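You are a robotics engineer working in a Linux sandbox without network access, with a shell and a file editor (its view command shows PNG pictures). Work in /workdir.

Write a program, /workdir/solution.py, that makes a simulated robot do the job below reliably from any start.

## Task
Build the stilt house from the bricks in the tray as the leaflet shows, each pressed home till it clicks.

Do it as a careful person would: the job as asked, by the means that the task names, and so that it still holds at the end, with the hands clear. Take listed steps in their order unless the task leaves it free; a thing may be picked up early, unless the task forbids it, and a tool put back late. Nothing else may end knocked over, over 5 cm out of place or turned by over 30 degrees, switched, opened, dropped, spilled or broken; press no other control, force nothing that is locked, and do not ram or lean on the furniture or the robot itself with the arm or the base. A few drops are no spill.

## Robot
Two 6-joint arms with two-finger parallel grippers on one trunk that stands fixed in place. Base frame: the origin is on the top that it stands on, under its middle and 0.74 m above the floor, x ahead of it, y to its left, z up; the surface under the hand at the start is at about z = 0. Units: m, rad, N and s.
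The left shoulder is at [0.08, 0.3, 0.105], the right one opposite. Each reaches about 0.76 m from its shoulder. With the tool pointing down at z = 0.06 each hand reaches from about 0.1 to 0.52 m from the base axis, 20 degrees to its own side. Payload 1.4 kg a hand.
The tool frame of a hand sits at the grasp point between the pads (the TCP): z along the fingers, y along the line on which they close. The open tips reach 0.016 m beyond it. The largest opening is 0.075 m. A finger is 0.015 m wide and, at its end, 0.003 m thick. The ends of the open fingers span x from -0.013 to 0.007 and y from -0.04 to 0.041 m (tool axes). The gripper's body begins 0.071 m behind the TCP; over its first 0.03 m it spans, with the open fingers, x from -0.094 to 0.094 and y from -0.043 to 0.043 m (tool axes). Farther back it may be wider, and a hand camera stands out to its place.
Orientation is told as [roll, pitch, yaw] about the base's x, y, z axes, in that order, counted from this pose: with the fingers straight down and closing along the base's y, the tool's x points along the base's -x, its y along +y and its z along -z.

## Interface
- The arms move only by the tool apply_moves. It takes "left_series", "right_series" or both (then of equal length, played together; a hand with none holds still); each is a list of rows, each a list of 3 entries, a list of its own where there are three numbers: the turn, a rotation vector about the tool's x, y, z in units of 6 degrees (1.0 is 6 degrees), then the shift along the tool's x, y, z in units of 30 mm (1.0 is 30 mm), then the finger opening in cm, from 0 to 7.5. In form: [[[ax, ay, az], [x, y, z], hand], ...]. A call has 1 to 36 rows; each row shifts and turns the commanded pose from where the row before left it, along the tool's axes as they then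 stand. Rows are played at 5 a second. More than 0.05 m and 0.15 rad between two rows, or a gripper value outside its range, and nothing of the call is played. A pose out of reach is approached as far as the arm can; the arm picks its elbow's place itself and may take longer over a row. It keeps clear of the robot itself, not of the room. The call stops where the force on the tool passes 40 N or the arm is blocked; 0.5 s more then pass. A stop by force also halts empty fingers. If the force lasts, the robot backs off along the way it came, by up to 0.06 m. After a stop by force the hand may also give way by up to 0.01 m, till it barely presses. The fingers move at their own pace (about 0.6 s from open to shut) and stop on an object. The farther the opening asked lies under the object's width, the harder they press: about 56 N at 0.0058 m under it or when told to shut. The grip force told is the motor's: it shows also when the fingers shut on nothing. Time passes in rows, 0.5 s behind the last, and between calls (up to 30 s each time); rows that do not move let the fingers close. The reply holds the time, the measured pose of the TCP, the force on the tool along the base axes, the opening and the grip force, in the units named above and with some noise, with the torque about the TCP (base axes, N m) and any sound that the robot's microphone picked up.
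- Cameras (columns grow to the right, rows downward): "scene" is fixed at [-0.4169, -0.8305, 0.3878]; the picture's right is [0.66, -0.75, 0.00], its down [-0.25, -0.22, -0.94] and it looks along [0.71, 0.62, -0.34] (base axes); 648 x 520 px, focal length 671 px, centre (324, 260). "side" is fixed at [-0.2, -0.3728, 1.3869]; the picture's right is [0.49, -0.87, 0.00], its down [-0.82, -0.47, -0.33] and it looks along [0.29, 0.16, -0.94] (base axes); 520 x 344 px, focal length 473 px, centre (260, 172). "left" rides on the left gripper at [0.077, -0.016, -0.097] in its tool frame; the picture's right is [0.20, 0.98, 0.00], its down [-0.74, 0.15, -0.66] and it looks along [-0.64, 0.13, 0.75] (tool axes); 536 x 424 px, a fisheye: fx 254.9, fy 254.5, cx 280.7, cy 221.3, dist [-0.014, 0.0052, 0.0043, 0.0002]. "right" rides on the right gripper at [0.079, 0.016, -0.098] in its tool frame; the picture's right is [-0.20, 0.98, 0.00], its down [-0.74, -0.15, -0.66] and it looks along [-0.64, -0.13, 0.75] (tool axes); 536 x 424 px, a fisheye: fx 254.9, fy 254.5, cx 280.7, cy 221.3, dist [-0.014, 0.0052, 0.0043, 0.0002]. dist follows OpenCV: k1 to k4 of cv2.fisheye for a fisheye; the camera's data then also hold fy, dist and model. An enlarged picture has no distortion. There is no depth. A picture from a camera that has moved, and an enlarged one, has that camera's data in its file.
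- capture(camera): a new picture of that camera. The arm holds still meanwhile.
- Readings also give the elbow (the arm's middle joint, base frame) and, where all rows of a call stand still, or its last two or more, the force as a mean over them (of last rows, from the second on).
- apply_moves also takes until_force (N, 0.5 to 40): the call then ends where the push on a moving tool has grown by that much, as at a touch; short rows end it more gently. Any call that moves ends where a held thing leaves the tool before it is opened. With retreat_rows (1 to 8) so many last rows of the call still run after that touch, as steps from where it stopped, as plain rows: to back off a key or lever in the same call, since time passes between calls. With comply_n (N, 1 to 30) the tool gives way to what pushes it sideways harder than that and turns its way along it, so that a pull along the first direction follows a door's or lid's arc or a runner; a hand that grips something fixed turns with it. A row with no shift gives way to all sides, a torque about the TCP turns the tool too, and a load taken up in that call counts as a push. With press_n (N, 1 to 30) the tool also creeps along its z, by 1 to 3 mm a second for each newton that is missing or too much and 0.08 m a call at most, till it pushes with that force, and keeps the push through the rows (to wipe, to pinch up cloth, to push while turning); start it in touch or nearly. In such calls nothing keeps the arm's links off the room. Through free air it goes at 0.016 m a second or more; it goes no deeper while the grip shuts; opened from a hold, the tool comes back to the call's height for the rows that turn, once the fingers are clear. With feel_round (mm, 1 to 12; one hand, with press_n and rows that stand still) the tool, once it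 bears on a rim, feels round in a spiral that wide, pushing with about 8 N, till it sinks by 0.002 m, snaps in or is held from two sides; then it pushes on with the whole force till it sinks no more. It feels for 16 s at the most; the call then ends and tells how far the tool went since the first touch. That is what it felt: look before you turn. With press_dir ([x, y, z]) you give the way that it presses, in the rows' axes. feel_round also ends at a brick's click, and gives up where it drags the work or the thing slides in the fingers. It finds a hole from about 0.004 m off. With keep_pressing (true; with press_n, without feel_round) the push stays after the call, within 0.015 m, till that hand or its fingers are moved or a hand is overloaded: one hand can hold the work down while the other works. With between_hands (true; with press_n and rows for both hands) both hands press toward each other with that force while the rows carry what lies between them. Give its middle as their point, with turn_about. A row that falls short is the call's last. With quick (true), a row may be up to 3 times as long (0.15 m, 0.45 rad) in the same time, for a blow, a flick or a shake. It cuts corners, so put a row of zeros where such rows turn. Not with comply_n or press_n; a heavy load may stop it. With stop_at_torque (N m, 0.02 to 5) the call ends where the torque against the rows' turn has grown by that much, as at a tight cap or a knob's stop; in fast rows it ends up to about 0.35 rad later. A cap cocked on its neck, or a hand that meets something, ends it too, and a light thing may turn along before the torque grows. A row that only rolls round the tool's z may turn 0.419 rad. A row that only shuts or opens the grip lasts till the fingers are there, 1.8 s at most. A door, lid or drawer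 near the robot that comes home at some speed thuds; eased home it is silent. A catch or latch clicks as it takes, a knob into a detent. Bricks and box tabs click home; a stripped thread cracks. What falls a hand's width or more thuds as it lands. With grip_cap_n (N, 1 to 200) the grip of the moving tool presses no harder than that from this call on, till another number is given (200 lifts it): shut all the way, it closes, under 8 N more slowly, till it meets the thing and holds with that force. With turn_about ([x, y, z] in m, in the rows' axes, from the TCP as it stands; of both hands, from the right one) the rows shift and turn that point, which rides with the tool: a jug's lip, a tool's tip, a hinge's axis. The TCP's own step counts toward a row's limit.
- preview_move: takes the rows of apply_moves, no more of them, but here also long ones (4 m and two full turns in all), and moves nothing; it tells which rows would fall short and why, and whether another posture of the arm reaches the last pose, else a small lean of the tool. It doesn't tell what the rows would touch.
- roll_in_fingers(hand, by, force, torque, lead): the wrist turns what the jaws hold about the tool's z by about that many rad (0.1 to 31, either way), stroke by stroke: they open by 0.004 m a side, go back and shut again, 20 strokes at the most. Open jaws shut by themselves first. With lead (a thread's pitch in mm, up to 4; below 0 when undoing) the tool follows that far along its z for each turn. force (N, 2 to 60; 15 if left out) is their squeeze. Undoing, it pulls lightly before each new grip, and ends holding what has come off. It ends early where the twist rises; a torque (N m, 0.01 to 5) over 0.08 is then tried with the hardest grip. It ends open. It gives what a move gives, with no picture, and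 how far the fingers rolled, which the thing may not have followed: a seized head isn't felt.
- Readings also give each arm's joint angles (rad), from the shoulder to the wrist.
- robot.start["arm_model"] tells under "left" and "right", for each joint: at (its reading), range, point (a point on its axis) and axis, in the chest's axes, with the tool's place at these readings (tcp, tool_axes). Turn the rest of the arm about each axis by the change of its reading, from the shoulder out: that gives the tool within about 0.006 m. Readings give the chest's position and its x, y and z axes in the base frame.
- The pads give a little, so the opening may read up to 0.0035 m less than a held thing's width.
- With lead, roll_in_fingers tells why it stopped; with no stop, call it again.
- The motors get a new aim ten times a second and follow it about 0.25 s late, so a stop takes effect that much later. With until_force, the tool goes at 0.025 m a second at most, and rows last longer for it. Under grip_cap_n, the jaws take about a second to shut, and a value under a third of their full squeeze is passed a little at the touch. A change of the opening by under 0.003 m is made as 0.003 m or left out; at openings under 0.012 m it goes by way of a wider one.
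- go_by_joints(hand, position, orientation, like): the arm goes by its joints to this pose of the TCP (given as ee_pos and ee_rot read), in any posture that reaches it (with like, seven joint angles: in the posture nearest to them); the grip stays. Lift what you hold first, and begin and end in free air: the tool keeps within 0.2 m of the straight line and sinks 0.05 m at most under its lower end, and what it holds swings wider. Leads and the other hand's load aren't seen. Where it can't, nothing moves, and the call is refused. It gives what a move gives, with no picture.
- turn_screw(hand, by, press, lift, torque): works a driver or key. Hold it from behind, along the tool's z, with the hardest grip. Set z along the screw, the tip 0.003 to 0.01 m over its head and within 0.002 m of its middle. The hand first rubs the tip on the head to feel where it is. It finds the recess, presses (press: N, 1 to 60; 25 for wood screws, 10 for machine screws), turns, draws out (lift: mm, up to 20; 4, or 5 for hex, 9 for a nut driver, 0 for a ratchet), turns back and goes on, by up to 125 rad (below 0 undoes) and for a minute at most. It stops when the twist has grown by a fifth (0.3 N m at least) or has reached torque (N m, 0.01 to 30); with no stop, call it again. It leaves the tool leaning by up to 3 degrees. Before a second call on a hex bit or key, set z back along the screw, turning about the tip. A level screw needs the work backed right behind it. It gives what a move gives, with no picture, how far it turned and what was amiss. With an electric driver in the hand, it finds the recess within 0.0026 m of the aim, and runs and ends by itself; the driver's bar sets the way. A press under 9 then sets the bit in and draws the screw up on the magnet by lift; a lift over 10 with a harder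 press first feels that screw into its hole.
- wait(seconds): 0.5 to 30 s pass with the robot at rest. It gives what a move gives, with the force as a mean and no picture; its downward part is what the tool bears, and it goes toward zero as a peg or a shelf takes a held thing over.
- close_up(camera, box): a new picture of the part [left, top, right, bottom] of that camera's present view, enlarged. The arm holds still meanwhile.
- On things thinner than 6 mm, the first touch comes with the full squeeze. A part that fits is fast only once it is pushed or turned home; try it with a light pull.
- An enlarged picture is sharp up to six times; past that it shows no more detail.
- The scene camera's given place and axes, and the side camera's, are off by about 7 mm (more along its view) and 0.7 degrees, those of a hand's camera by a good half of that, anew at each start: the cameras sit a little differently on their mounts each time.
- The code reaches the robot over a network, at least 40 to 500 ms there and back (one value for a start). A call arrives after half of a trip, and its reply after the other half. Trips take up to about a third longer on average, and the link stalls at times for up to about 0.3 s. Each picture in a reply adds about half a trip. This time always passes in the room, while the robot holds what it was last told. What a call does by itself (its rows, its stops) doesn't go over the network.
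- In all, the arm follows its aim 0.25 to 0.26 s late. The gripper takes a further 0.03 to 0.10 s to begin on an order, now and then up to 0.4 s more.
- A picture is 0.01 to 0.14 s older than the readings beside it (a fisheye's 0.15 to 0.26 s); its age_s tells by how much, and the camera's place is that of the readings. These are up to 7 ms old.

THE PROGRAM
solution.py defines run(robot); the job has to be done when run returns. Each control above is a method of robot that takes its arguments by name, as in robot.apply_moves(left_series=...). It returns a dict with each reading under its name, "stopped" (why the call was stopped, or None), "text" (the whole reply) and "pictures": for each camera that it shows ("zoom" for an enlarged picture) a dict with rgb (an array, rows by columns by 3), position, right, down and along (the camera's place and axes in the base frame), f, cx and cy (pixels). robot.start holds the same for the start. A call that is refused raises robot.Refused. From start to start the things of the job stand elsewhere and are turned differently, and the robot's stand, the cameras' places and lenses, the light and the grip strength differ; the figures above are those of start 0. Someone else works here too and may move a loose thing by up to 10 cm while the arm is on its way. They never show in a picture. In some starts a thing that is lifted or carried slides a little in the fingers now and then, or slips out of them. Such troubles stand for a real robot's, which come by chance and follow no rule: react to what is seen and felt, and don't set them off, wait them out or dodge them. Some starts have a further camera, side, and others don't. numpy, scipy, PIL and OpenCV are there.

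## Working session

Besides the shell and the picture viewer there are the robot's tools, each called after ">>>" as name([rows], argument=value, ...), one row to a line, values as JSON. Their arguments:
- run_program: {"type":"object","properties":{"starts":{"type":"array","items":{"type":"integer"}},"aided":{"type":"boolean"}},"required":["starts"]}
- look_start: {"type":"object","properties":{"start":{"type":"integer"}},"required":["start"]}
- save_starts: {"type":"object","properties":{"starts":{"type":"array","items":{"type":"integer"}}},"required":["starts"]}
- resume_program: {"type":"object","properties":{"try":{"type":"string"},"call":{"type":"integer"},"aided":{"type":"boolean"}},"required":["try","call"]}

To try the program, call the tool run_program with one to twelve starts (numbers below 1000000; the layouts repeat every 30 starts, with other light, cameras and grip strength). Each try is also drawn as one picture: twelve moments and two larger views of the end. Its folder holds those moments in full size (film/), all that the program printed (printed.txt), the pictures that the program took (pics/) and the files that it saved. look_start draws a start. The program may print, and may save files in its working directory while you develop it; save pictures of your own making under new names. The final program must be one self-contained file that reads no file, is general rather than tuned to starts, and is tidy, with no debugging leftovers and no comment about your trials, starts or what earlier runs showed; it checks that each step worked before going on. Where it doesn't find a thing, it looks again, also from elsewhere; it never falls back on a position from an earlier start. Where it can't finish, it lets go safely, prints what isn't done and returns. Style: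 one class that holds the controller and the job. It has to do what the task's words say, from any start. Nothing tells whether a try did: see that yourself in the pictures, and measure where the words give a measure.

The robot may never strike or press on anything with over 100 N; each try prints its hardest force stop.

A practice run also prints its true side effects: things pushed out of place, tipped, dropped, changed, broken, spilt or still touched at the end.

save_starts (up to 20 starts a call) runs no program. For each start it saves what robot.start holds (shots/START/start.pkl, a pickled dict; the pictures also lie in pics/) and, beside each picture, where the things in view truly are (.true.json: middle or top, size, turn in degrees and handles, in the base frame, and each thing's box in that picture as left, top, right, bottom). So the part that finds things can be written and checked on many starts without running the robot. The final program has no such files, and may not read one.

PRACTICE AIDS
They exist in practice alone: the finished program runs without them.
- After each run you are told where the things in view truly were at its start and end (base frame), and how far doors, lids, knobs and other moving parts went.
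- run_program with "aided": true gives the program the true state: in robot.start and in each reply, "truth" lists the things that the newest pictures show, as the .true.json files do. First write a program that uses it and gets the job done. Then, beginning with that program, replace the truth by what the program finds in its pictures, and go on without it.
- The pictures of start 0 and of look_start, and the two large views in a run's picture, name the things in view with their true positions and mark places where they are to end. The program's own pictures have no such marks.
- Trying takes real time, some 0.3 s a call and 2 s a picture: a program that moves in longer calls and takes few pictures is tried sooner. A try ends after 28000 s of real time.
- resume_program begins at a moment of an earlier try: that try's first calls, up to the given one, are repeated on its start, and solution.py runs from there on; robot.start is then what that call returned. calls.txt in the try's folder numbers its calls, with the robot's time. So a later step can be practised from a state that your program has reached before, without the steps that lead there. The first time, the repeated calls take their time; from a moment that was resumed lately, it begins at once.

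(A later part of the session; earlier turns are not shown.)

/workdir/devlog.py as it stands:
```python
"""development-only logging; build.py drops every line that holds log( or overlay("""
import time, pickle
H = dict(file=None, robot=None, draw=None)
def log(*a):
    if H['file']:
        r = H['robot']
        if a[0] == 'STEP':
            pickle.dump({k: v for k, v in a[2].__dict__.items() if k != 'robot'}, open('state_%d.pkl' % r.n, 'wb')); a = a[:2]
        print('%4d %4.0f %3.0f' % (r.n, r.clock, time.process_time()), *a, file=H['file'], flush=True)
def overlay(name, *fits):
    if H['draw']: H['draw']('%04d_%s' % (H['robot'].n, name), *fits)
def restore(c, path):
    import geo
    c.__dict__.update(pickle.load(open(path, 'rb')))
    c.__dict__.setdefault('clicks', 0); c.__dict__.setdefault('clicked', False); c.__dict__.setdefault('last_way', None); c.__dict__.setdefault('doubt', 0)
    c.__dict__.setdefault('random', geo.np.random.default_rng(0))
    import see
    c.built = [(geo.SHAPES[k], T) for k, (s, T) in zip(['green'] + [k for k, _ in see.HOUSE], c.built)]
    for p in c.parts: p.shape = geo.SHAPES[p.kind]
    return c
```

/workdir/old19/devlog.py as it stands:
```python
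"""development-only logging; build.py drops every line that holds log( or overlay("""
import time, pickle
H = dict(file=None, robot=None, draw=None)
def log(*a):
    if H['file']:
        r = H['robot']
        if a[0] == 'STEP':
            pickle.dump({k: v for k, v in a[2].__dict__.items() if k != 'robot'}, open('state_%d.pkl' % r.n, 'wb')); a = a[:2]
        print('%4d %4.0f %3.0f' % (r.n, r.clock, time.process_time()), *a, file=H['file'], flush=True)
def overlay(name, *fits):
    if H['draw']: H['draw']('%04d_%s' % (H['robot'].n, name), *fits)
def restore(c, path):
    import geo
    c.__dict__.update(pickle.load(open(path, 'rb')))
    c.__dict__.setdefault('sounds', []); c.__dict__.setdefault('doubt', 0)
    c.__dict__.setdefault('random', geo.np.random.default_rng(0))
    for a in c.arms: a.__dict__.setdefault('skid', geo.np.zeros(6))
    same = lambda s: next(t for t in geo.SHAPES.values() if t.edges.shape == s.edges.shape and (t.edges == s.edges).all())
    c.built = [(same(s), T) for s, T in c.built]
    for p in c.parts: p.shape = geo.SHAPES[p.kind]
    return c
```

```bash
cd /workdir && wc -l *.py | tail -60 && cat geo.py arm.py
```

```text
     9 heard.py
   555 job.py
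    30 kin.py
    24 lay.py
    55 lib0.py
    24 lv.py
    16 mm.py
    29 off.py
   263 plan.py
     9 q.py
     8 q2.py
    14 q3.py
     5 q4.py
    19 rec.py
    39 replay.py
    91 see.py
    14 sh.py
    25 solution.py
    19 t1.py
    32 t10.py
    19 t11.py
    20 t12.py
    20 t13.py
    24 t14.py
    27 t15.py
    11 t16.py
    19 t17.py
    30 t18.py
     8 t19.py
    28 t2.py
    10 t20.py
    10 t21.py
    23 t22.py
    28 t23.py
    22 t24.py
    17 t25.py
    12 t26.py
    45 t27.py
     8 t28.py
    17 t29.py
    22 t3.py
    13 t30.py
    32 t31.py
    16 t32.py
    12 t33.py
    12 t34.py
    12 t35.py
    13 t36.py
    23 t37.py
    12 t38.py
     5 t39.py
    53 t4.py
    34 t5.py
    33 t6.py
    21 t7.py
    21 t8.py
    22 t9.py
    12 tools_sheet.py
   130 vis.py
  3348 total
from contextlib import suppress
from itertools import islice
from types import SimpleNamespace as NS

import cv2
import numpy as np
from scipy.optimize import least_squares
from scipy.spatial import ConvexHull

# ---------------------------------------------------------------- rigid motions

EYE = np.eye(4)
DOWN = np.diag([-1.0, 1.0, -1.0])


def rx(a):
    c, s = np.cos(a), np.sin(a)
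    return np.array([[1, 0, 0], [0, c, -s], [0, s, c]])


def ry(a):
    c, s = np.cos(a), np.sin(a)
    return np.array([[c, 0, s], [0, 1, 0], [-s, 0, c]])


def rz(a):
    c, s = np.cos(a), np.sin(a)
    return np.array([[c, -s, 0], [s, c, 0], [0, 0, 1]])


def rotation(vector):
    return cv2.Rodrigues(np.array(vector, float))[0]


def rotvec(R):
    v = np.array([R[2, 1] - R[1, 2], R[0, 2] - R[2, 0], R[1, 0] - R[0, 1]]) / 2
    s, c = np.linalg.norm(v), (R[0, 0] + R[1, 1] + R[2, 2] - 1) / 2
    if c < -0.99:
        return cv2.Rodrigues(np.ascontiguousarray(R[:3, :3]))[0].ravel()
    return v * np.arctan2(s, c) / s if s > 1e-9 else v


def pose(R=EYE[:3, :3], p=(0, 0, 0)):
    T = np.eye(4)
    T[:3, :3], T[:3, 3] = R, p
    return T


def shift(x=0.0, y=0.0, z=0.0):
    return pose(p=(x, y, z))


def inverse(T):
    return pose(T[:3, :3].T, -T[:3, :3].T @ T[:3, 3])


def apply(T, points):
    return np.asarray(points) @ T[:3, :3].T + T[:3, 3]


def nudge(x):
    """The pose for a small turn x[:3] and shift x[3:]."""
    return pose(rotation(x[:3]), x[3:])


def gap(A, B):
    """The turn and shift that lead from pose A to pose B, in A's axes."""
    D = inverse(A) @ B
    return np.r_[rotvec(D), D[:3, 3]]


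def heading(T):
    return np.arctan2(T[1, 0], T[0, 0])


def levelled(T):
    return pose(rz(heading(T)), T[:3, 3])


def upright(T):
    return T[2, 2] > 0.96


def norm(v):
    return np.linalg.norm(v, axis=-1)


# ---------------------------------------------------------------- shapes

PITCH, BRICK, PLATE, PLAY = 0.016, 0.0192, 0.0064, 0.0002
STUD_HEIGHT, STUD_RADIUS, HOLE_RADIUS = 0.0045, 0.0046, 0.0028
TRAY, RIM, TRAY_HALF = 0.004, 0.011, np.array([0.132, 0.37])
WINDOW_SIDE, WINDOW_SILL, WINDOW_LINTEL = 0.005, 0.006, 0.006


def planes_of(corners):
    return np.unique(ConvexHull(corners).equations.round(7), axis=0)


def line_points(a, b, step=0.0015):
    a, b = np.array(a, float), np.array(b, float)
    n = max(2, int(norm(b - a) / step))
    return a + (np.arange(n)[:, None] + 0.5) / n * (b - a), np.tile((b - a) / norm(b - a), (n, 1))


def rests_of(corners, centre, turns):
    """The poses in which a shape can lie on the level z = 0 with its centre over the origin, upright first."""
    rests = []
    for plane in sorted(planes_of(corners), key=lambda p: p[2]):
        axis = np.cross(plane[:3], (0, 0, -1)) + (1e-9, 0, 0)
        T = pose(rotation(axis / norm(axis) * np.arccos(np.clip(-plane[2], -1, 1))))
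        T = shift(*-apply(T, centre)[:2], -plane[3]) @ T
        feet = apply(T, corners)
        stable = ConvexHull(feet[feet[:, 2] < 3e-4, :2]).equations[:, 2].max() < -0.13 * apply(T, centre)[2]
        if stable and not any(norm(rz(2 * np.pi * k / turns) @ T[2, :3] - R[2, :3]) < 0.2 for k in range(turns) for R in rests):
            rests.append(T)
    return rests


def make_shape(nx, ny, height, slope=0, window=False):
    """A brick of nx by ny studs about the middle of its underside; a slope falls toward +x, to that height.

    edges holds points on its visible edges, each with its tangent and, where one side of the
    edge is known to be the brighter, the way to that side.
    """
    a, b = nx * PITCH / 2 - PLAY, ny * PITCH / 2 - PLAY
    top = [(a, slope), (PITCH - nx * PITCH / 2, height)] if slope else [(a, height)]
    profile = [(-a, 0), (a, 0)] + top + [(-a, height)]
    outlines = [profile]
    if window:
        w, lo, hi = a - WINDOW_SIDE, WINDOW_SILL, height - WINDOW_LINTEL
        outlines.append([(-w, lo), (w, lo), (w, hi), (-w, hi)])
    lines = [((x, -b, z), (x, b, z)) for x, z in profile]
    lines += [((x0, y, z0), (x1, y, z1)) for o in outlines for y in (-b, b)
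              for (x0, z0), (x1, z1) in zip(o, o[1:] + o[:1])]
    edges = [np.c_[p, t, 0 * p] for p, t in (line_points(*line) for line in lines)]
    studs = PITCH * np.array([(i - (nx - 1) / 2, j - (ny - 1) / 2)
                              for i in range(1 if slope else nx) for j in range(ny)])
    rim = height + STUD_HEIGHT
    for radius, z, n, side in ((STUD_RADIUS, rim, 14, -1), (HOLE_RADIUS, rim, 12, 1), (STUD_RADIUS, height, 10, 1)):
        t = (np.arange(n) + 0.5) * 2 * np.pi / n
        out, along = np.c_[np.cos(t), np.sin(t), 0 * t], np.c_[-np.sin(t), np.cos(t), 0 * t]
        edges += [np.c_[out * radius + (x, y, z), along, side * out] for x, y in studs]
    corners = np.array([(x, y, z) for x, z in profile for y in (-b, b)])
    turns = 1 if slope else 4 if nx == ny else 2
    tops = [(x + i * STUD_RADIUS, y + j * STUD_RADIUS, rim) for x, y in studs for i, j in ((1, 0), (-1, 0), (0, 1), (0, -1))]
    hull = np.vstack([corners, tops])
    hull, centre = hull[ConvexHull(hull).vertices], np.array([0, 0, height / 2])
    return NS(edges=np.vstack(edges), corners=hull, planes=planes_of(corners), studs=studs, half=np.array([a, b]),
              height=height, centre=centre, rests=rests_of(hull, centre, turns), turns=turns, slope=slope > 0, window=window)


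SHAPES = {
    "green": make_shape(8, 8, PLATE),
    "brown": make_shape(2, 2, BRICK),
    "beige": make_shape(6, 3, PLATE),
    "white": make_shape(4, 1, 2 * BRICK, window=True),
    "yellow": make_shape(4, 1, 2 * BRICK, window=True),
    "red": make_shape(3, 4, BRICK, slope=0.007),
    "black": make_shape(4, 2, PLATE),
    "grey": make_shape(2, 2, BRICK, slope=0.0073),
    "blue": make_shape(2, 2, BRICK),
}
# Lightness, redness and yellowness of the kinds against what they lie on, then that itself; and their spreads.
COLOURS = np.array([(-1.28, -1.0, 0.04), (-1.29, 0.38, 0.37), (-0.29, 0.06, 0.27), (-0.05, -0.06, -0.16),
                    (-0.55, 0.35, 1.39), (-0.84, 1.47, 0.8), (-1.55, -0.1, -0.33), (-0.52, -0.06, -0.22),
                    (-1.02, -0.55, -1.43), (0, 0, 0)], np.float32)
COLOUR_SPREADS = np.array([(0.4, 0.3, 0.15), (0.3, 0.13, 0.24), (0.3, 0.06, 0.09), (0.22, 0.05, 0.07),
                           (0.35, 0.12, 0.35), (0.35, 0.35, 0.25), (0.27, 0.07, 0.12), (0.22, 0.05, 0.07),
                           (0.35, 0.2, 0.35), (0.35, 0.05, 0.06)], np.float32)

# The outline of the finger on the tool's +y side as the hand camera sees it; y counts from its pad.
FINGER_OUTLINE = 1e-3 * np.array([(6.7, 21.6, -45), (6.6, 7.7, -11.2), (6.7, 2.9, 16), (6.7, 0, 16),
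                                  (-5.9, 0, 16), (-32.6, 0.9, -15)])
# Cuts through that finger: z, its front and back along x, its thickness.
FINGER_CUTS = 1e-3 * np.array([(16, 6.7, -5.9, 2.9), (-11.2, 6.7, -29.5, 7.7), (-33, 6.7, -52, 16.6),
                               (-46, 6.7, -94, 22), (-62, 6.7, -94, 23)])
TIP = 0.016


def solid(corners):
    return NS(corners=np.array(corners), planes=planes_of(corners), studs=())


def box(xs, ys, zs):
    return solid([(x, y, z) for x in xs for y in ys for z in zs])


def drum(x, y, radius, zs):
    return solid([(x + radius * np.cos(a), y + radius * np.sin(a), z) for a in np.arange(10) * np.pi / 5 for z in zs])


# The robot's pole and the feet of its arms.
ROBOT = [(shape, EYE) for shape in [drum(0, 0, 0.056, (0, 0.045)), drum(0, 0, 0.044, (0, 0.11)), drum(-0.02, 0, 0.04, (0, 0.3))]
         + [drum(0.06, y, 0.052, (0, 0.15)) for y in (-0.3, 0.3)]
         + [box((0.022, 0.098), (y - 0.102, y + 0.102), (0, 0.003)) for y in (-0.3, 0.3)]]
# In the tray's frame: its rim, and the leaflet's stand, which leans back behind it.
RIMS = ([box(side * TRAY_HALF[0] + np.array([-0.004, 0.004]), TRAY_HALF[1] * np.array([-1, 1]), (0, 0.01)) for side in (1, -1)]
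        + [box(TRAY_HALF[0] * np.array([-1, 1]), side * TRAY_HALF[1] + np.array([-0.004, 0.004]), (0, 0.01)) for side in (1, -1)])
LEAFLET = solid([(x, y, z) for x, z in ((0.145, 0), (0.285, 0.275), (0.33, 0)) for y in (-0.21, 0.24)])


def lowest(shape, T):
    return apply(T, shape.corners)[:, 2].min()


def centred(shape, T):
    """A pose shifted so that the shape stands on the level z = 0 with its centre over the origin."""
    return shift(*-apply(T, shape.centre)[:2], -lowest(shape, T)) @ T


def alike(shape, T):
    """The poses of a shape that can't be told from T."""
    return [T @ pose(rz(2 * np.pi * k / shape.turns)) for k in range(shape.turns)]


def settled(shape, T):
    """The pose in which a shape comes to rest when it is let go at T."""
    rest = max((R for rest in shape.rests for R in alike(shape, rest)), key=lambda R: R[2, :3] @ T[2, :3])
    return pose(rz(heading(T @ inverse(rest))), (*apply(T, shape.centre)[:2], lowest(shape, T))) @ rest


def finger_edges(width):
    edges = []
    for side in (1, -1):
        outline = (FINGER_OUTLINE + (0, width / 2, 0)) * (1, side, 1)
        outward = [(0, side, 0), (0, side, 0), (1, 0, 1), (0, -side, 0), (0, -side, 0)]
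        for a, b, out in zip(outline, outline[1:], outward):
            p, t = line_points(a, b, 0.001)
            edges.append(np.c_[p, t, np.tile(out, (len(p), 1))])
    return np.vstack(edges)


def finger_solids(width, grow=0.001):
< truncated lines 329-495 >
...or: three turns and three shifts, in its axes.
    """
    stiffness = 4 / np.square(spread)
    for reach in reaches:
        matches = []
        for patch, edges in sights:
            pixels, normals, signed = edge_pixels(patch, edges, T)
            offsets, strength = find_edges(patch, pixels, normals, signed, reach)
            matches.append((normals, (pixels * normals).sum(1) + offsets, saturate(strength) * (strength > 0.02)))
        for _ in range(3):
            A, b, merits = np.zeros((6, 6)), stiffness * gap(T, prior), []
            for (patch, edges), (normals, wanted, trust) in zip(sights, matches):
                to_camera = inverse(patch.camera) @ T
                points = apply(to_camera, edges[:, :3])
                miss = wanted - (project(patch.lens, points) * normals).sum(1)
                pull = np.c_[normals, -(normals * points[:, :2]).sum(1) / points[:, 2]]
                pull = patch.lens["f"] / points[:, 2:] * pull @ to_camera[:3, :3]
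                J = np.c_[np.cross(edges[:, :3], pull), pull]
                weighted = J.T * trust / (1 + (miss / (0.3 * reach)) ** 2)
                A, b = A + weighted @ J, b + weighted @ miss
                merits.append(trust * np.exp(-0.5 * (miss / 0.8) ** 2))
            T = T @ nudge(np.linalg.solve(A + np.diag(stiffness), b))
    merits = np.concatenate(merits)
    return NS(T=T, score=merits.mean(), merits=merits, information=A / 4, count=len(merits))


def responses(patch, margin):
    """Half-size maps of how well an edge fits each pixel: 16 signed directions, then 8 unsigned."""
    if margin not in patch.cache:
        small = cv2.resize(patch.tones, None, fx=0.5, fy=0.5, interpolation=cv2.INTER_AREA)
        gx, gy = cv2.Sobel(small, -1, 1, 0) / 4, cv2.Sobel(small, -1, 0, 1) / 4
        grey, full = np.hypot(gx[..., 0], gy[..., 0]) + 1e-4, np.sqrt((gx ** 2 + gy ** 2).sum(2)) + 1e-4
        angles = np.arange(16) * np.pi / 8
        maps = [np.maximum((gx[..., 0] * np.cos(a) + gy[..., 0] * np.sin(a)) / grey, 0) ** 3 * saturate(grey)
                for a in angles]
        maps += [(norm(gx * np.cos(a) + gy * np.sin(a)) / full) ** 4 * saturate(full) for a in angles[:8]]
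        valid = patch.valid[::2, ::2]
        maps = [cv2.GaussianBlur(m, (0, 0), 0.8) - 0.8 * cv2.GaussianBlur(m, (0, 0), 5) for m in maps]
        patch.cache[margin] = np.array([np.pad(m * valid, margin) for m in maps], np.float32)
    return patch.cache[margin]


def slide(patch, edges, T, reach):
    """Shift a model across the patch to where its edges fit best: the score and the pose."""
    margin = int(reach * patch.scale / 2)
    maps = responses(patch, margin)
    edges = edges[::max(1, len(edges) // 400)]
    pixels, normals, signed = edge_pixels(patch, edges, T)
    bins = np.round(np.arctan2(normals[:, 1], normals[:, 0]) * 8 / np.pi).astype(int)
    bins = np.where(signed, bins % 16, 16 + bins % 8)
    cells = np.clip(np.round(pixels / 2 - 0.25), 0, len(patch.valid) // 2 - 1).astype(int)
    total = np.zeros((2 * margin + 1,) * 2, np.float32)
    for k, (x, y) in zip(bins, cells):
        total += maps[k, y:y + 2 * margin + 1, x:x + 2 * margin + 1]
    row, column = np.unravel_index(total.argmax(), total.shape)
    depth = apply(inverse(patch.camera) @ T, edges[:, :3].mean(0))[2]
    step = patch.camera[:3, :2] @ (np.array([column, row]) - margin) * 2 * depth / patch.lens["f"]
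    return total.max() / len(edges), shift(*step) @ T


def tones_of(rgb):
    """Lightness, redness and yellowness, on a log scale."""
    r, g, b = np.moveaxis(np.log(rgb + 20.0), -1, 0)
    return np.stack([np.log(rgb.mean(-1) + 20), 1.2 * (r - g), 0.7 * (r + g) - 1.4 * b], -1).astype(np.float32)


def cover(view, solids):
    """The pixels of a view that these (shape, pose) fill."""
    mask = np.zeros(view.picture["rgb"].shape[:2], np.uint8)
    for shape, T in solids:
        corners = apply(inverse(view.camera) @ T, shape.corners)
        corners = corners[corners[:, 2] > 0]
        if len(corners) > 2:
            pixels = np.clip(project(view.picture, corners), -5000, 5000)
            cv2.fillConvexPoly(mask, cv2.convexHull(pixels.round().astype(np.int32)), 1)
    return mask


def usable(view, solids=()):
    """The pixels of a view that show neither the hand, these solids nor the lens's rim."""
    picture = view.picture
    free = 1 - cover(view, view.hand + list(solids))
    free[[0, -1]] = free[:, [0, -1]] = 0
    if "dist" in picture:
        free &= cv2.circle(0 * free, (int(picture["cx"]), int(picture["cy"])), int(picture["f"]), 1, -1)
    return cv2.erode(free, np.ones((7, 7), np.uint8))


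def on_level(view, pixels, z):
    """Where the rays through these pixels meet a level plane."""
    picture = view.picture
    u = (np.reshape(pixels, (-1, 2)) + 0.5 - (picture["cx"], picture["cy"])) / (picture["f"], picture.get("fy", picture["f"]))
    if "dist" in picture:
        u = cv2.fisheye.undistortPoints(u[None], np.eye(3), np.array(picture["dist"], float))[0]
    rays = np.c_[u, np.ones(len(u))] @ view.camera[:3, :3].T
    return view.camera[:3, 3] + rays * (z - view.camera[2, 3]) / np.minimum(rays[:, 2:], -0.05)


def colour_names(view, free):
    """For each pixel the number of the kind whose colour it has."""
    tones = tones_of(cv2.GaussianBlur(view.picture["rgb"], (0, 0), 1.0))
    busy = cv2.GaussianBlur(cv2.cornerMinEigenVal(tones[..., 0].copy(), 7, ksize=3), (0, 0), 2) > 0.03 ** 2
    plain, ground = (free > 0) & ~busy, np.median(tones[free > 0], 0)
    for tolerance in ((1.1, 0.15, 0.3), (0.4, 0.08, 0.1)):
        weight = plain * (np.abs(tones - ground) < tolerance).all(2)
        sums = cv2.resize(np.dstack([tones * weight[..., None], weight]).astype(np.float32), None, fx=0.25, fy=0.25,
                          interpolation=cv2.INTER_AREA)
        sums = cv2.GaussianBlur(sums, (0, 0), 4) + 0.03 * cv2.GaussianBlur(sums, (0, 0), 12)
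        ground = cv2.resize(sums[..., :3] / (sums[..., 3:] + 1e-9), free.shape[::-1])
    costs = [(((tones - ground - colour) / spread) ** 2).sum(2) + np.log(spread).sum()
             for colour, spread in zip(COLOURS, COLOUR_SPREADS)]
    return np.argmin(costs, 0)


def blobs(mask, least):
    """The outlines of a mask's patches of at least so many pixels, the largest first."""
    mask = mask.astype(np.uint8)
    for operation, size in ((cv2.MORPH_OPEN, 3), (cv2.MORPH_CLOSE, 5), (cv2.MORPH_OPEN, 7)):
        mask = cv2.morphologyEx(mask, operation, cv2.getStructuringElement(cv2.MORPH_ELLIPSE, (size, size)))
    outlines = cv2.findContours(mask, cv2.RETR_EXTERNAL, cv2.CHAIN_APPROX_NONE)[0]
    return sorted((o[:, 0] for o in outlines if cv2.contourArea(o) >= least), key=cv2.contourArea, reverse=True)


def greens(view, solids=()):
    tones = tones_of(cv2.GaussianBlur(view.picture["rgb"], (0, 0), 0.8))
    return (tones[..., 1] < -0.2) * (tones[..., 2] > -0.45) * usable(view, solids)


def green_patches(view):
    """Outlines of the green patches that have about the base plate's size, each with a pose for it."""
    found = []
    for outline in blobs(greens(view), 300):
        flat = on_level(view, outline, 0.01)[:, :2].astype(np.float32)
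        middle, size, angle = cv2.minAreaRect(flat)
        misfit = np.abs(np.log(np.array(size) / 0.13 + 1e-6)).sum() + 2 - 2 * cv2.contourArea(flat) / (np.prod(size) + 1e-9)
        if misfit < 1.2:
            found.append((misfit, outline, pose(rz(np.radians(angle)), (*middle, TRAY))))
    return [f[1:] for f in sorted(found, key=lambda f: f[0])]


def fit_outline(view, shape, outline, guess):
    """The pose near a guess at which a shape has this outline in the picture."""
    t = np.arange(48) * np.pi / 24
    ways = np.array([np.cos(t), np.sin(t)])
    size = view.picture["f"] / norm(guess[:3, 3] - view.camera[:3, 3]) * 0.001

    def misses(x):
        pixels = project(view.picture, apply(inverse(view.camera) @ guess @ nudge(x), shape.corners))
        return np.r_[((pixels @ ways).max(0) - (outline @ ways).max(0) - 0.7) / size, x / (0.06, 0.06, 0.1, 0.05, 0.05, 0.02)]

    return guess @ nudge(least_squares(misses, np.zeros(6), loss="cauchy", x_scale=0.01).x)


def find_tray(views, inside):
    """The pose of the tray round a point, with x toward its far side."""
    cell, count = 0.002, 340
    steps = cell * np.arange(-count, count + 1)
    grid = np.stack(np.broadcast_arrays(inside[0] + steps, inside[1] + steps[:, None], RIM), -1)
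    total, weights = 0, 0.05
    for view in views:
        points = apply(inverse(view.camera), grid)
        pixels, steep = project(view.picture, points), view.camera[2, 3] / norm(points)
        light = cv2.GaussianBlur(sample(tones_of(view.picture["rgb"])[..., 0], pixels), (0, 0), 1)
        weight = cv2.erode(sample(usable(view), pixels), np.ones((5, 5))) * (steep > 0.3) * steep ** 2
        total += weight * np.minimum(cv2.morphologyEx(light, cv2.MORPH_TOPHAT, np.ones((6, 6))), 0.12)
        weights += weight
    ridges, (a, b) = (total / weights).astype(np.float32), np.round(TRAY_HALF / cell).astype(int)

    def best_at(degrees):
        turned = cv2.warpAffine(ridges, cv2.getRotationMatrix2D((count, count), degrees, 1), ridges.shape)
        sides = []
        for axis, run, away in ((1, (1, 2 * b), a), (0, (2 * a, 1), b)):
            line = cv2.blur(turned, run)
            line = np.clip(line - np.maximum(np.roll(line, 4, axis), np.roll(line, -4, axis)), 0, 0.05)
            line = cv2.GaussianBlur(line, (0, 0), 1.5) + 0.003
            sides += [np.roll(line, k, axis)[count - b:count + b, count - a:count + a] for k in (away, -away)]
        _, score, _, at = cv2.minMaxLoc(np.prod(sides, 0))
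        return score, degrees, cell * (at[0] - a), cell * (at[1] - b)

    rough = max(map(best_at, np.arange(-75, 75, 1.0)))[1]
    _, degrees, x, y = max(map(best_at, rough + np.arange(-0.8, 0.9, 0.2)))
    return pose(rz(np.radians(degrees)), (*inside[:2], 0)) @ shift(x, y)
from geo import *

# ---------------------------------------------------------------- arms

JOINT_RANGE = np.array([(-2.583, -1.536, 0.035, -1.536, 0.035, -2.059), (3.019, 2.059, 3.054, 1.536, 3.107, 2.059)])
SHOULDER, UPPER_ARM, FOREARM = np.array([0.02, 0, 0.105]), 0.264, np.array([-0.06, 0, 0.245])
WRIST, HAND = 0.074, np.array([0.044, 0, 0.1663])
# How far a joint's command has to lead its link for each N m of load.
GIVE = 1 / np.array([80, 80, 80, 10, 10, 10]) + (0.001, 0.001, 0.001, 0.003, 0.003, 0)
# Guesses and spreads of an arm's errors: six joint offsets, the give of four joints under the
# arm's weight, the camera's turn and shift on its mount, and the turn and shift of the arm's foot.
ERROR_GUESS = np.r_[np.zeros(6), 0.001, 0.002, 0.022, 0.02, np.zeros(6), 0, -0.012, np.zeros(4)]
ERROR_SPREAD = np.r_[0.02, 0.02, 0.02, 0.05, 0.04, 0.07, 0.001, 0.002, 0.005, 0.01, [0.005] * 3, [0.0005] * 3,
                     0.01, 0.01, 0.001, 0.01, 0.01, 0.003]


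def foot(side):
    return np.array([0.06, -0.3 * side, 0])


def links(side, q):
    """Where the shoulder, the elbow and the wrist's two joints are, and the tool's pose."""
    turn, pitch = rz(side * q[0]), np.cumsum(q[1:4])
    chain = [SHOULDER, ry(pitch[0])[:, 2] * UPPER_ARM, ry(pitch[1]) @ FOREARM, ry(pitch[2])[:, 2] * WRIST]
    joints = np.cumsum(chain, 0) @ turn.T + foot(side)
    R = turn @ ry(pitch[2] - np.pi) @ rx(side * (np.pi / 2 - q[4])) @ rz(-side * q[5]) @ DOWN
    return joints, pose(R, joints[3] + R @ HAND)


def forward(side, q):
    return links(side, q)[1]


def backward(side, T):
    """The joint angles for a tool pose, whatever their range, or None if it is too far."""
    wrist = T[:3, 3] - T[:3, :3] @ HAND - foot(side)
    turn = np.arctan2(wrist[1], wrist[0])
    M = rz(-turn) @ T[:3, :3] @ DOWN
    pitch, lean, roll = np.arctan2(M[0, 2], M[2, 2]), np.arcsin(-M[1, 2]), np.arctan2(M[1, 0], M[1, 1])
    out, up = np.hypot(*wrist[:2]) - SHOULDER[0] + WRIST * np.sin(pitch), wrist[2] - SHOULDER[2] + WRIST * np.cos(pitch)
    fore = np.hypot(FOREARM[0], FOREARM[2])
    bend = (out ** 2 + up ** 2 - UPPER_ARM ** 2 - fore ** 2) / (2 * UPPER_ARM * fore)
    if abs(bend) > 1:
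        return None
    shoulder = np.arctan2(out, up) - np.arctan2(fore * np.sqrt(1 - bend ** 2), UPPER_ARM + fore * bend)
    elbow = np.arccos(bend) - np.arctan2(FOREARM[0], FOREARM[2])
    return np.array([side * turn, shoulder, elbow, pitch + np.pi - shoulder - elbow, np.pi / 2 - side * lean, -side * roll])


def joint_room(q):
    """How far the joints are from their ends and the elbow from being straight."""
    return -1.0 if q is None else min((q - JOINT_RANGE[0]).min(), (JOINT_RANGE[1] - q).min(), q[2] - 0.45)


def own_room(side, q):
    """How far the hand is from where the robot stops it short of itself."""
    joints, tool = links(side, q)
    balls = apply(tool, [(-0.037, 0, -0.045), (0.084, 0.018 * side, -0.108)])
    rooms = [norm((joints[2] - foot(-side))[:2]) - 0.135]
    for start, run, radius in ((foot(side), (0, 0, 0.05), 0.077), (foot(-side), (0, 0, 0.05), 0.085),
                               (joints[0], joints[1] - joints[0], 0.04), ((-0.017, 0, 0), (0, 0, 0.1), 0.054)):
        along = np.clip((balls - start) @ run / np.dot(run, run), 0, 1)
        rooms.extend(norm(balls - start - np.outer(along, run)) - radius - (0.07, 0.016))
    return min(rooms)


def leverage(side, q, point):
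    """The torques with which the joints push down by a newton through a point of the tool frame."""
    heights = [apply(forward(side, q + step), point)[2] for step in np.vstack([0 * q, 1e-4 * np.eye(6)])]
    return (heights[0] - np.array(heights[1:])) / 1e-4


def true_joints(side, q, errors):
    """The links' angles for the angles that the motors read."""
    joints, tool = links(side, q)
    points = np.vstack([joints, apply(tool, (-0.04, 0, -0.11))]) @ rz(side * q[0])
    weights = np.array([0, 9.8, 4.9, 3.9, 7.8])
    torques = [weights[i:] @ (points[i:, 0] - points[i, 0]) for i in range(3)]
    torques.append(side * weights[3:] @ (points[3:, 1] - points[3, 1]))
    return q + errors[:6] + np.r_[0, torques * errors[6:10], 0]


def stand(side, errors):
    return shift(*foot(side)) @ nudge(errors[16:22]) @ shift(*-foot(side))


def true_tool(side, q, errors):
    return stand(side, errors) @ forward(side, true_joints(side, q, errors))


def joints_for(arm, T):
    """What the motors have to read for the tool to be truly at T, or None."""
    wanted = backward(arm.side, inverse(arm.stand) @ T)
    if wanted is None:
        return None
    q = wanted - arm.errors[:6]
    for _ in range(2):
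        q = q + wanted - true_joints(arm.side, q, arm.errors)
    return q


def read_tool(reply, name):
    roll, pitch, yaw = reply[name + "_ee_rot"]
    return pose(rz(yaw) @ ry(pitch) @ rx(roll) @ DOWN, reply[name + "_ee_pos"])


def read_camera(picture):
    u, _, vt = np.linalg.svd(np.array([picture["right"], picture["down"], picture["along"]]).T)
    return pose(u @ vt, picture["position"])
```

```bash
cd /workdir && cat body.py
```

```text
from arm import *
from devlog import log, overlay


def line(side, a, b):
    """Joint angles along the straight way of the tool from one posture to another."""
    A, B = forward(side, a), forward(side, b)
    step = gap(A, B)
    way = [backward(side, A @ nudge(step * t)) for t in np.linspace(0, 1, 3 + int(norm(step[3:]) / 0.006))]
    return sweep(a, b) if any(q is None for q in way) else np.array(way)


def sweep(a, b):
    return np.linspace(a, b, 3 + int(np.abs(b - a).max() / 0.03))


def timed(side, way, pace):
    """A way's postures row by row, with a soft start and end."""
    poses = [forward(side, q) for q in way]
    steps = np.array([gap(a, b) for a, b in zip(poses, poses[1:])])
    run = np.r_[0, np.cumsum(np.maximum(norm(steps[:, :3]) / 0.125, norm(steps[:, 3:]) / 0.04) / pace + 1e-9)]
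    for count in range(1, 999):
        i = np.arange(count) + 0.5
        done = np.cumsum(np.minimum(1, np.minimum(i / 1.5, i[::-1] / 2.5)))
        if done[-1] >= run[-1]:
            return np.array([np.interp(done * run[-1] / done[-1], run, angles) for angles in way.T]).T


def model_edges(pieces):
    return np.vstack([moved_edges(place, shape.edges) for shape, place in pieces])


def on_plane(T, eye, z):
    """A pose moved along the line of sight to a height."""
    return shift(*(T[:3, 3] - eye) * (z - T[2, 3]) / (T[2, 3] - eye[2])) @ T


def placed(pieces, T):
    return [(shape, T @ place) for shape, place in pieces]


class Controller:
    def __init__(self, robot):
        self.robot, self.clicks, self.clicked, self.random = robot, 0, False, np.random.default_rng(0)
        self.arms = self.right, self.left = [self.make_arm(*a) for a in (("right", 1), ("left", -1))]

    def make_arm(self, name, side):
        start = self.robot.start
        tool, lens = read_tool(start, name), start["pictures"][name]
        mount, q = inverse(tool) @ read_camera(lens), backward(side, tool)
        return NS(name=name, side=side, q=q, command=None, lean=np.zeros(6), opening=0.075, width=0.075, held=None,
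                  lag=1e-3 * np.array([(-5, -22, -12, -11, -11, -11), (6, 15, 14, 9, 13, 12)]), lens=lens,
                  points=hand_points(side), told_mount=mount, mount=mount, errors=ERROR_GUESS, stand=stand(side, ERROR_GUESS), sightings=[])

    # ------------------------------------------------------------ moving

    def call(self, control, **arguments):
        reply = getattr(self.robot, control)(**arguments)
        for arm in self.arms:
            if arm.name + "_ee_pos" in reply:
                q = backward(arm.side, read_tool(reply, arm.name))
                arm.q = np.delete(reply[arm.name + "_joint angles"], 2) if joint_room(q) < 0 else q
                arm.width = reply[arm.name + "_width"]
        self.reply = reply
        for sound, count in (("click", 1), ("pop", -1)):
            if sound in reply.get("heard", ""):
                self.clicks, self.clicked = self.clicks + count, count > 0
        return reply

    def resync(self, arm):
        """Put the commanded pose, which a stop leaves unknown, where the hand is."""
        tool = forward(arm.side, arm.q)
        R = tool[:3, :3] @ DOWN
        angles = [np.arctan2(R[2, 1], R[2, 2]), -np.arcsin(R[2, 0]), heading(R)]
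        arm.command, arm.lean = arm.q, np.zeros(6)
        self.call("go_by_joints", hand=arm.name, position=tool[:3, 3].tolist(), orientation=[float(a) for a in angles])

    def play(self, arm, commands):
        """Command these postures, one a row."""
        rows, last = [], forward(arm.side, arm.command)
        for q in commands:
            goal = forward(arm.side, q)
            whole = gap(last, goal)
            count = int(max(norm(whole[:3]) / 0.148, norm(whole[3:]) / 0.049)) + 1
            poses = [last @ nudge(whole * i / count) for i in range(count + 1)]
            for step in map(gap, poses, poses[1:]):
                rows.append([(step[:3] / np.radians(6)).tolist(), (step[3:] / 0.03).tolist(), float(100 * arm.opening)])
            last = goal
        for i in range(0, len(rows), 36):
            reply = self.call("apply_moves", **{arm.name + "_series": rows[i:i + 36]})
            if reply["stopped"] or any("out of reach" in key for key in reply):
                arm.command = None
                raise RuntimeError(f"the {arm.name} arm was stopped")
        arm.command = commands[-1]

    def follow(self, arm, ways, pace=1.0, hold=0, then=()):
        """Go along ways and then further postures, leading each joint by what its friction holds it back."""
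        if arm.command is None:
            self.resync(arm)
        commands, last = [], ways[0][0]
        for q in [q for way in ways for q in timed(arm.side, way, pace)] + list(then):
            arm.lean = np.where(np.abs(q - last) > 3e-4, np.where(q > last, arm.lag[1], arm.lag[0]), arm.lean)
            commands.append(np.clip(q + arm.lean, JOINT_RANGE[0] + 0.01, JOINT_RANGE[1] - 0.01))
            last = q
        self.play(arm, commands + commands[-1:] * hold)

    def learn_lag(self, arm):
        """Learn from the end of a move through free air how far each joint stays behind."""
        joints = (arm.lean > arm.lag.mean(0)).astype(int), range(6)
        arm.lag[joints] = np.clip(arm.lag[joints] + 0.6 * (arm.command - arm.q - arm.lag[joints]), -0.04, 0.04)

    def grip(self, arm, opening):
        if arm.command is None:
            self.resync(arm)
        arm.opening = float(np.clip(opening, 0, 0.075))
        self.play(arm, [arm.command] * 2)

    def tool(self, arm):
        return true_tool(arm.side, arm.q, arm.errors)

    # ------------------------------------------------------------ seeing

    def look(self, arm, centre, radius):
        """An enlarged picture of a ball in the room, or None if that is out of view."""
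        aim = apply(inverse(self.tool(arm) @ arm.mount), centre)
        middle, half = project(arm.lens, aim), max(45, 1.05 * arm.lens["f"] * np.arctan(radius / norm(aim)))
        size = arm.lens["rgb"].shape[1::-1]
        if (middle < 10).any() or (middle + 10 > size).any():
            return None
        box = np.clip([middle - half, middle + half], 0, size).ravel()
        picture = self.robot.close_up(camera=arm.name, box=box.tolist())["pictures"]["zoom"]
        return self.view_of(arm, picture)

    def view_of(self, arm, picture):
        q = backward(arm.side, read_camera(picture) @ inverse(arm.told_mount))
        tool = true_tool(arm.side, q, arm.errors)
        return NS(picture=picture, q=q, tool=tool, camera=tool @ arm.mount @ nudge(arm.errors[10:16]),
                  hand=[(solid, tool) for solid in finger_solids(arm.width)])

    def fit(self, view, pieces, guess, spread, reach, turns=(0,), others=(), centre=None, radius=None, depths=(0,)):
        """Find a model of (shape, pose) pieces within reach of a guessed pose, turned by one of turns."""
        edges = model_edges(pieces)
        if centre is None:
            middle = (edges[:, :3].min(0) + edges[:, :3].max(0)) / 2
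            centre, radius = apply(guess, middle), norm(edges[:, :3] - middle).max() + 0.003
        ray = view.camera[:3, 3] - centre
        sharp = view.picture["f"] / norm(ray)

        def seen(patch, T):
            return seen_edges(patch, edges, T, view.hand + list(others) + placed(pieces, T))

        patch = make_patch(view, centre, radius + reach, min(2000, 180 / (radius + reach), 1.5 * sharp))
        found = []
        for turn in turns:
            T = guess @ pose(rz(turn))
            e = seen(patch, T)
            found += [(*slide(patch, e, shift(*ray * depth) @ T, reach), e) for depth in depths if len(e) > 20]
        if reach > 0.02:
            again = [on_plane(T, view.camera[:3, 3], guess[2, 3]) for _, T, _ in sorted(found, key=lambda a: -a[0])[:8]]
            found = [(*slide(patch, e, T, reach), e) for T in again for e in [seen(patch, T)] if len(e) > 20]
        fits = []
        for _, T, e in sorted(found, key=lambda a: -a[0])[:3]:
            prior = guess @ pose(rz(heading(inverse(guess) @ T))) if len(turns) > 3 else guess
            fits.append((refine([(patch, e)], T, prior, spread), prior))
        if not fits:
            return NS(T=guess, score=0, count=0)
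        best, prior = max(fits, key=lambda f: f[0].score)
        patch = make_patch(view, apply(best.T @ inverse(guess), centre), radius, min(3500, 300 / radius, 1.5 * sharp))
        e = seen(patch, best.T)
        if len(e) < 20:
            return NS(T=guess, score=0, count=0)
        best = refine([(patch, e)], best.T, prior, spread)
        best.patch, best.edges = patch, e
        return best

    def find_mount(self, arm):
        """Find where the camera truly sits from how it sees the fingers."""
        sights = []
        for opening in (0.04, 0.075):
            self.grip(arm, opening)
            self.play(arm, [arm.command])
            view = self.look(arm, apply(self.tool(arm), (0, 0, -0.005)), 0.06)
            patch = make_patch(NS(picture=view.picture, camera=arm.told_mount), (0, 0, 0), 0.06, 3000)
            sights.append((patch, seen_edges(patch, finger_edges(arm.width), EYE, [])))
        ray = arm.told_mount[:3, 3] / norm(arm.told_mount[:3, 3])
        starts = sorted((slide(*sight, shift(*ray * depth), 0.014) for sight in sights
                         for depth in np.linspace(-0.012, 0.012, 13)), key=lambda a: -a[0])
        fit = max((refine(sights, T, EYE, [0.007] * 3 + [0.005] * 3) for _, T in starts[:5]), key=lambda f: f.score)
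        arm.mount = inverse(fit.T) @ arm.told_mount
        log('mount %.2f' % fit.score, gap(arm.told_mount, arm.mount) * 1e3)
        return fit.score

    def calibrate(self, arm, base, loose):
        """Fit the arm's errors, and the base plate's pose, to all sightings of that plate."""
        def plate(x):
            return base @ pose(rz(x[22]), (x[23], x[24], 0))

        def misses(x):
            mount, out = arm.mount @ nudge(x[10:16]), []
            for q, X in arm.sightings:
                miss = gap(plate(x), true_tool(arm.side, q, x) @ mount @ X)
                miss = miss / np.repeat((0.012, 0.003), 3) / norm(X[:3, 3])
                out.append(miss / (1 + (miss / 3) ** 2) ** 0.35)
            return np.r_[np.ravel(out), (x[:22] - ERROR_GUESS) / ERROR_SPREAD, x[22:] / (5 * loose, loose, loose)]

        x = least_squares(misses, np.r_[arm.errors, 0, 0, 0], x_scale=0.01, ftol=1e-4).x
        arm.errors, arm.stand = x[:22], stand(arm.side, x)
        return plate(x)
```

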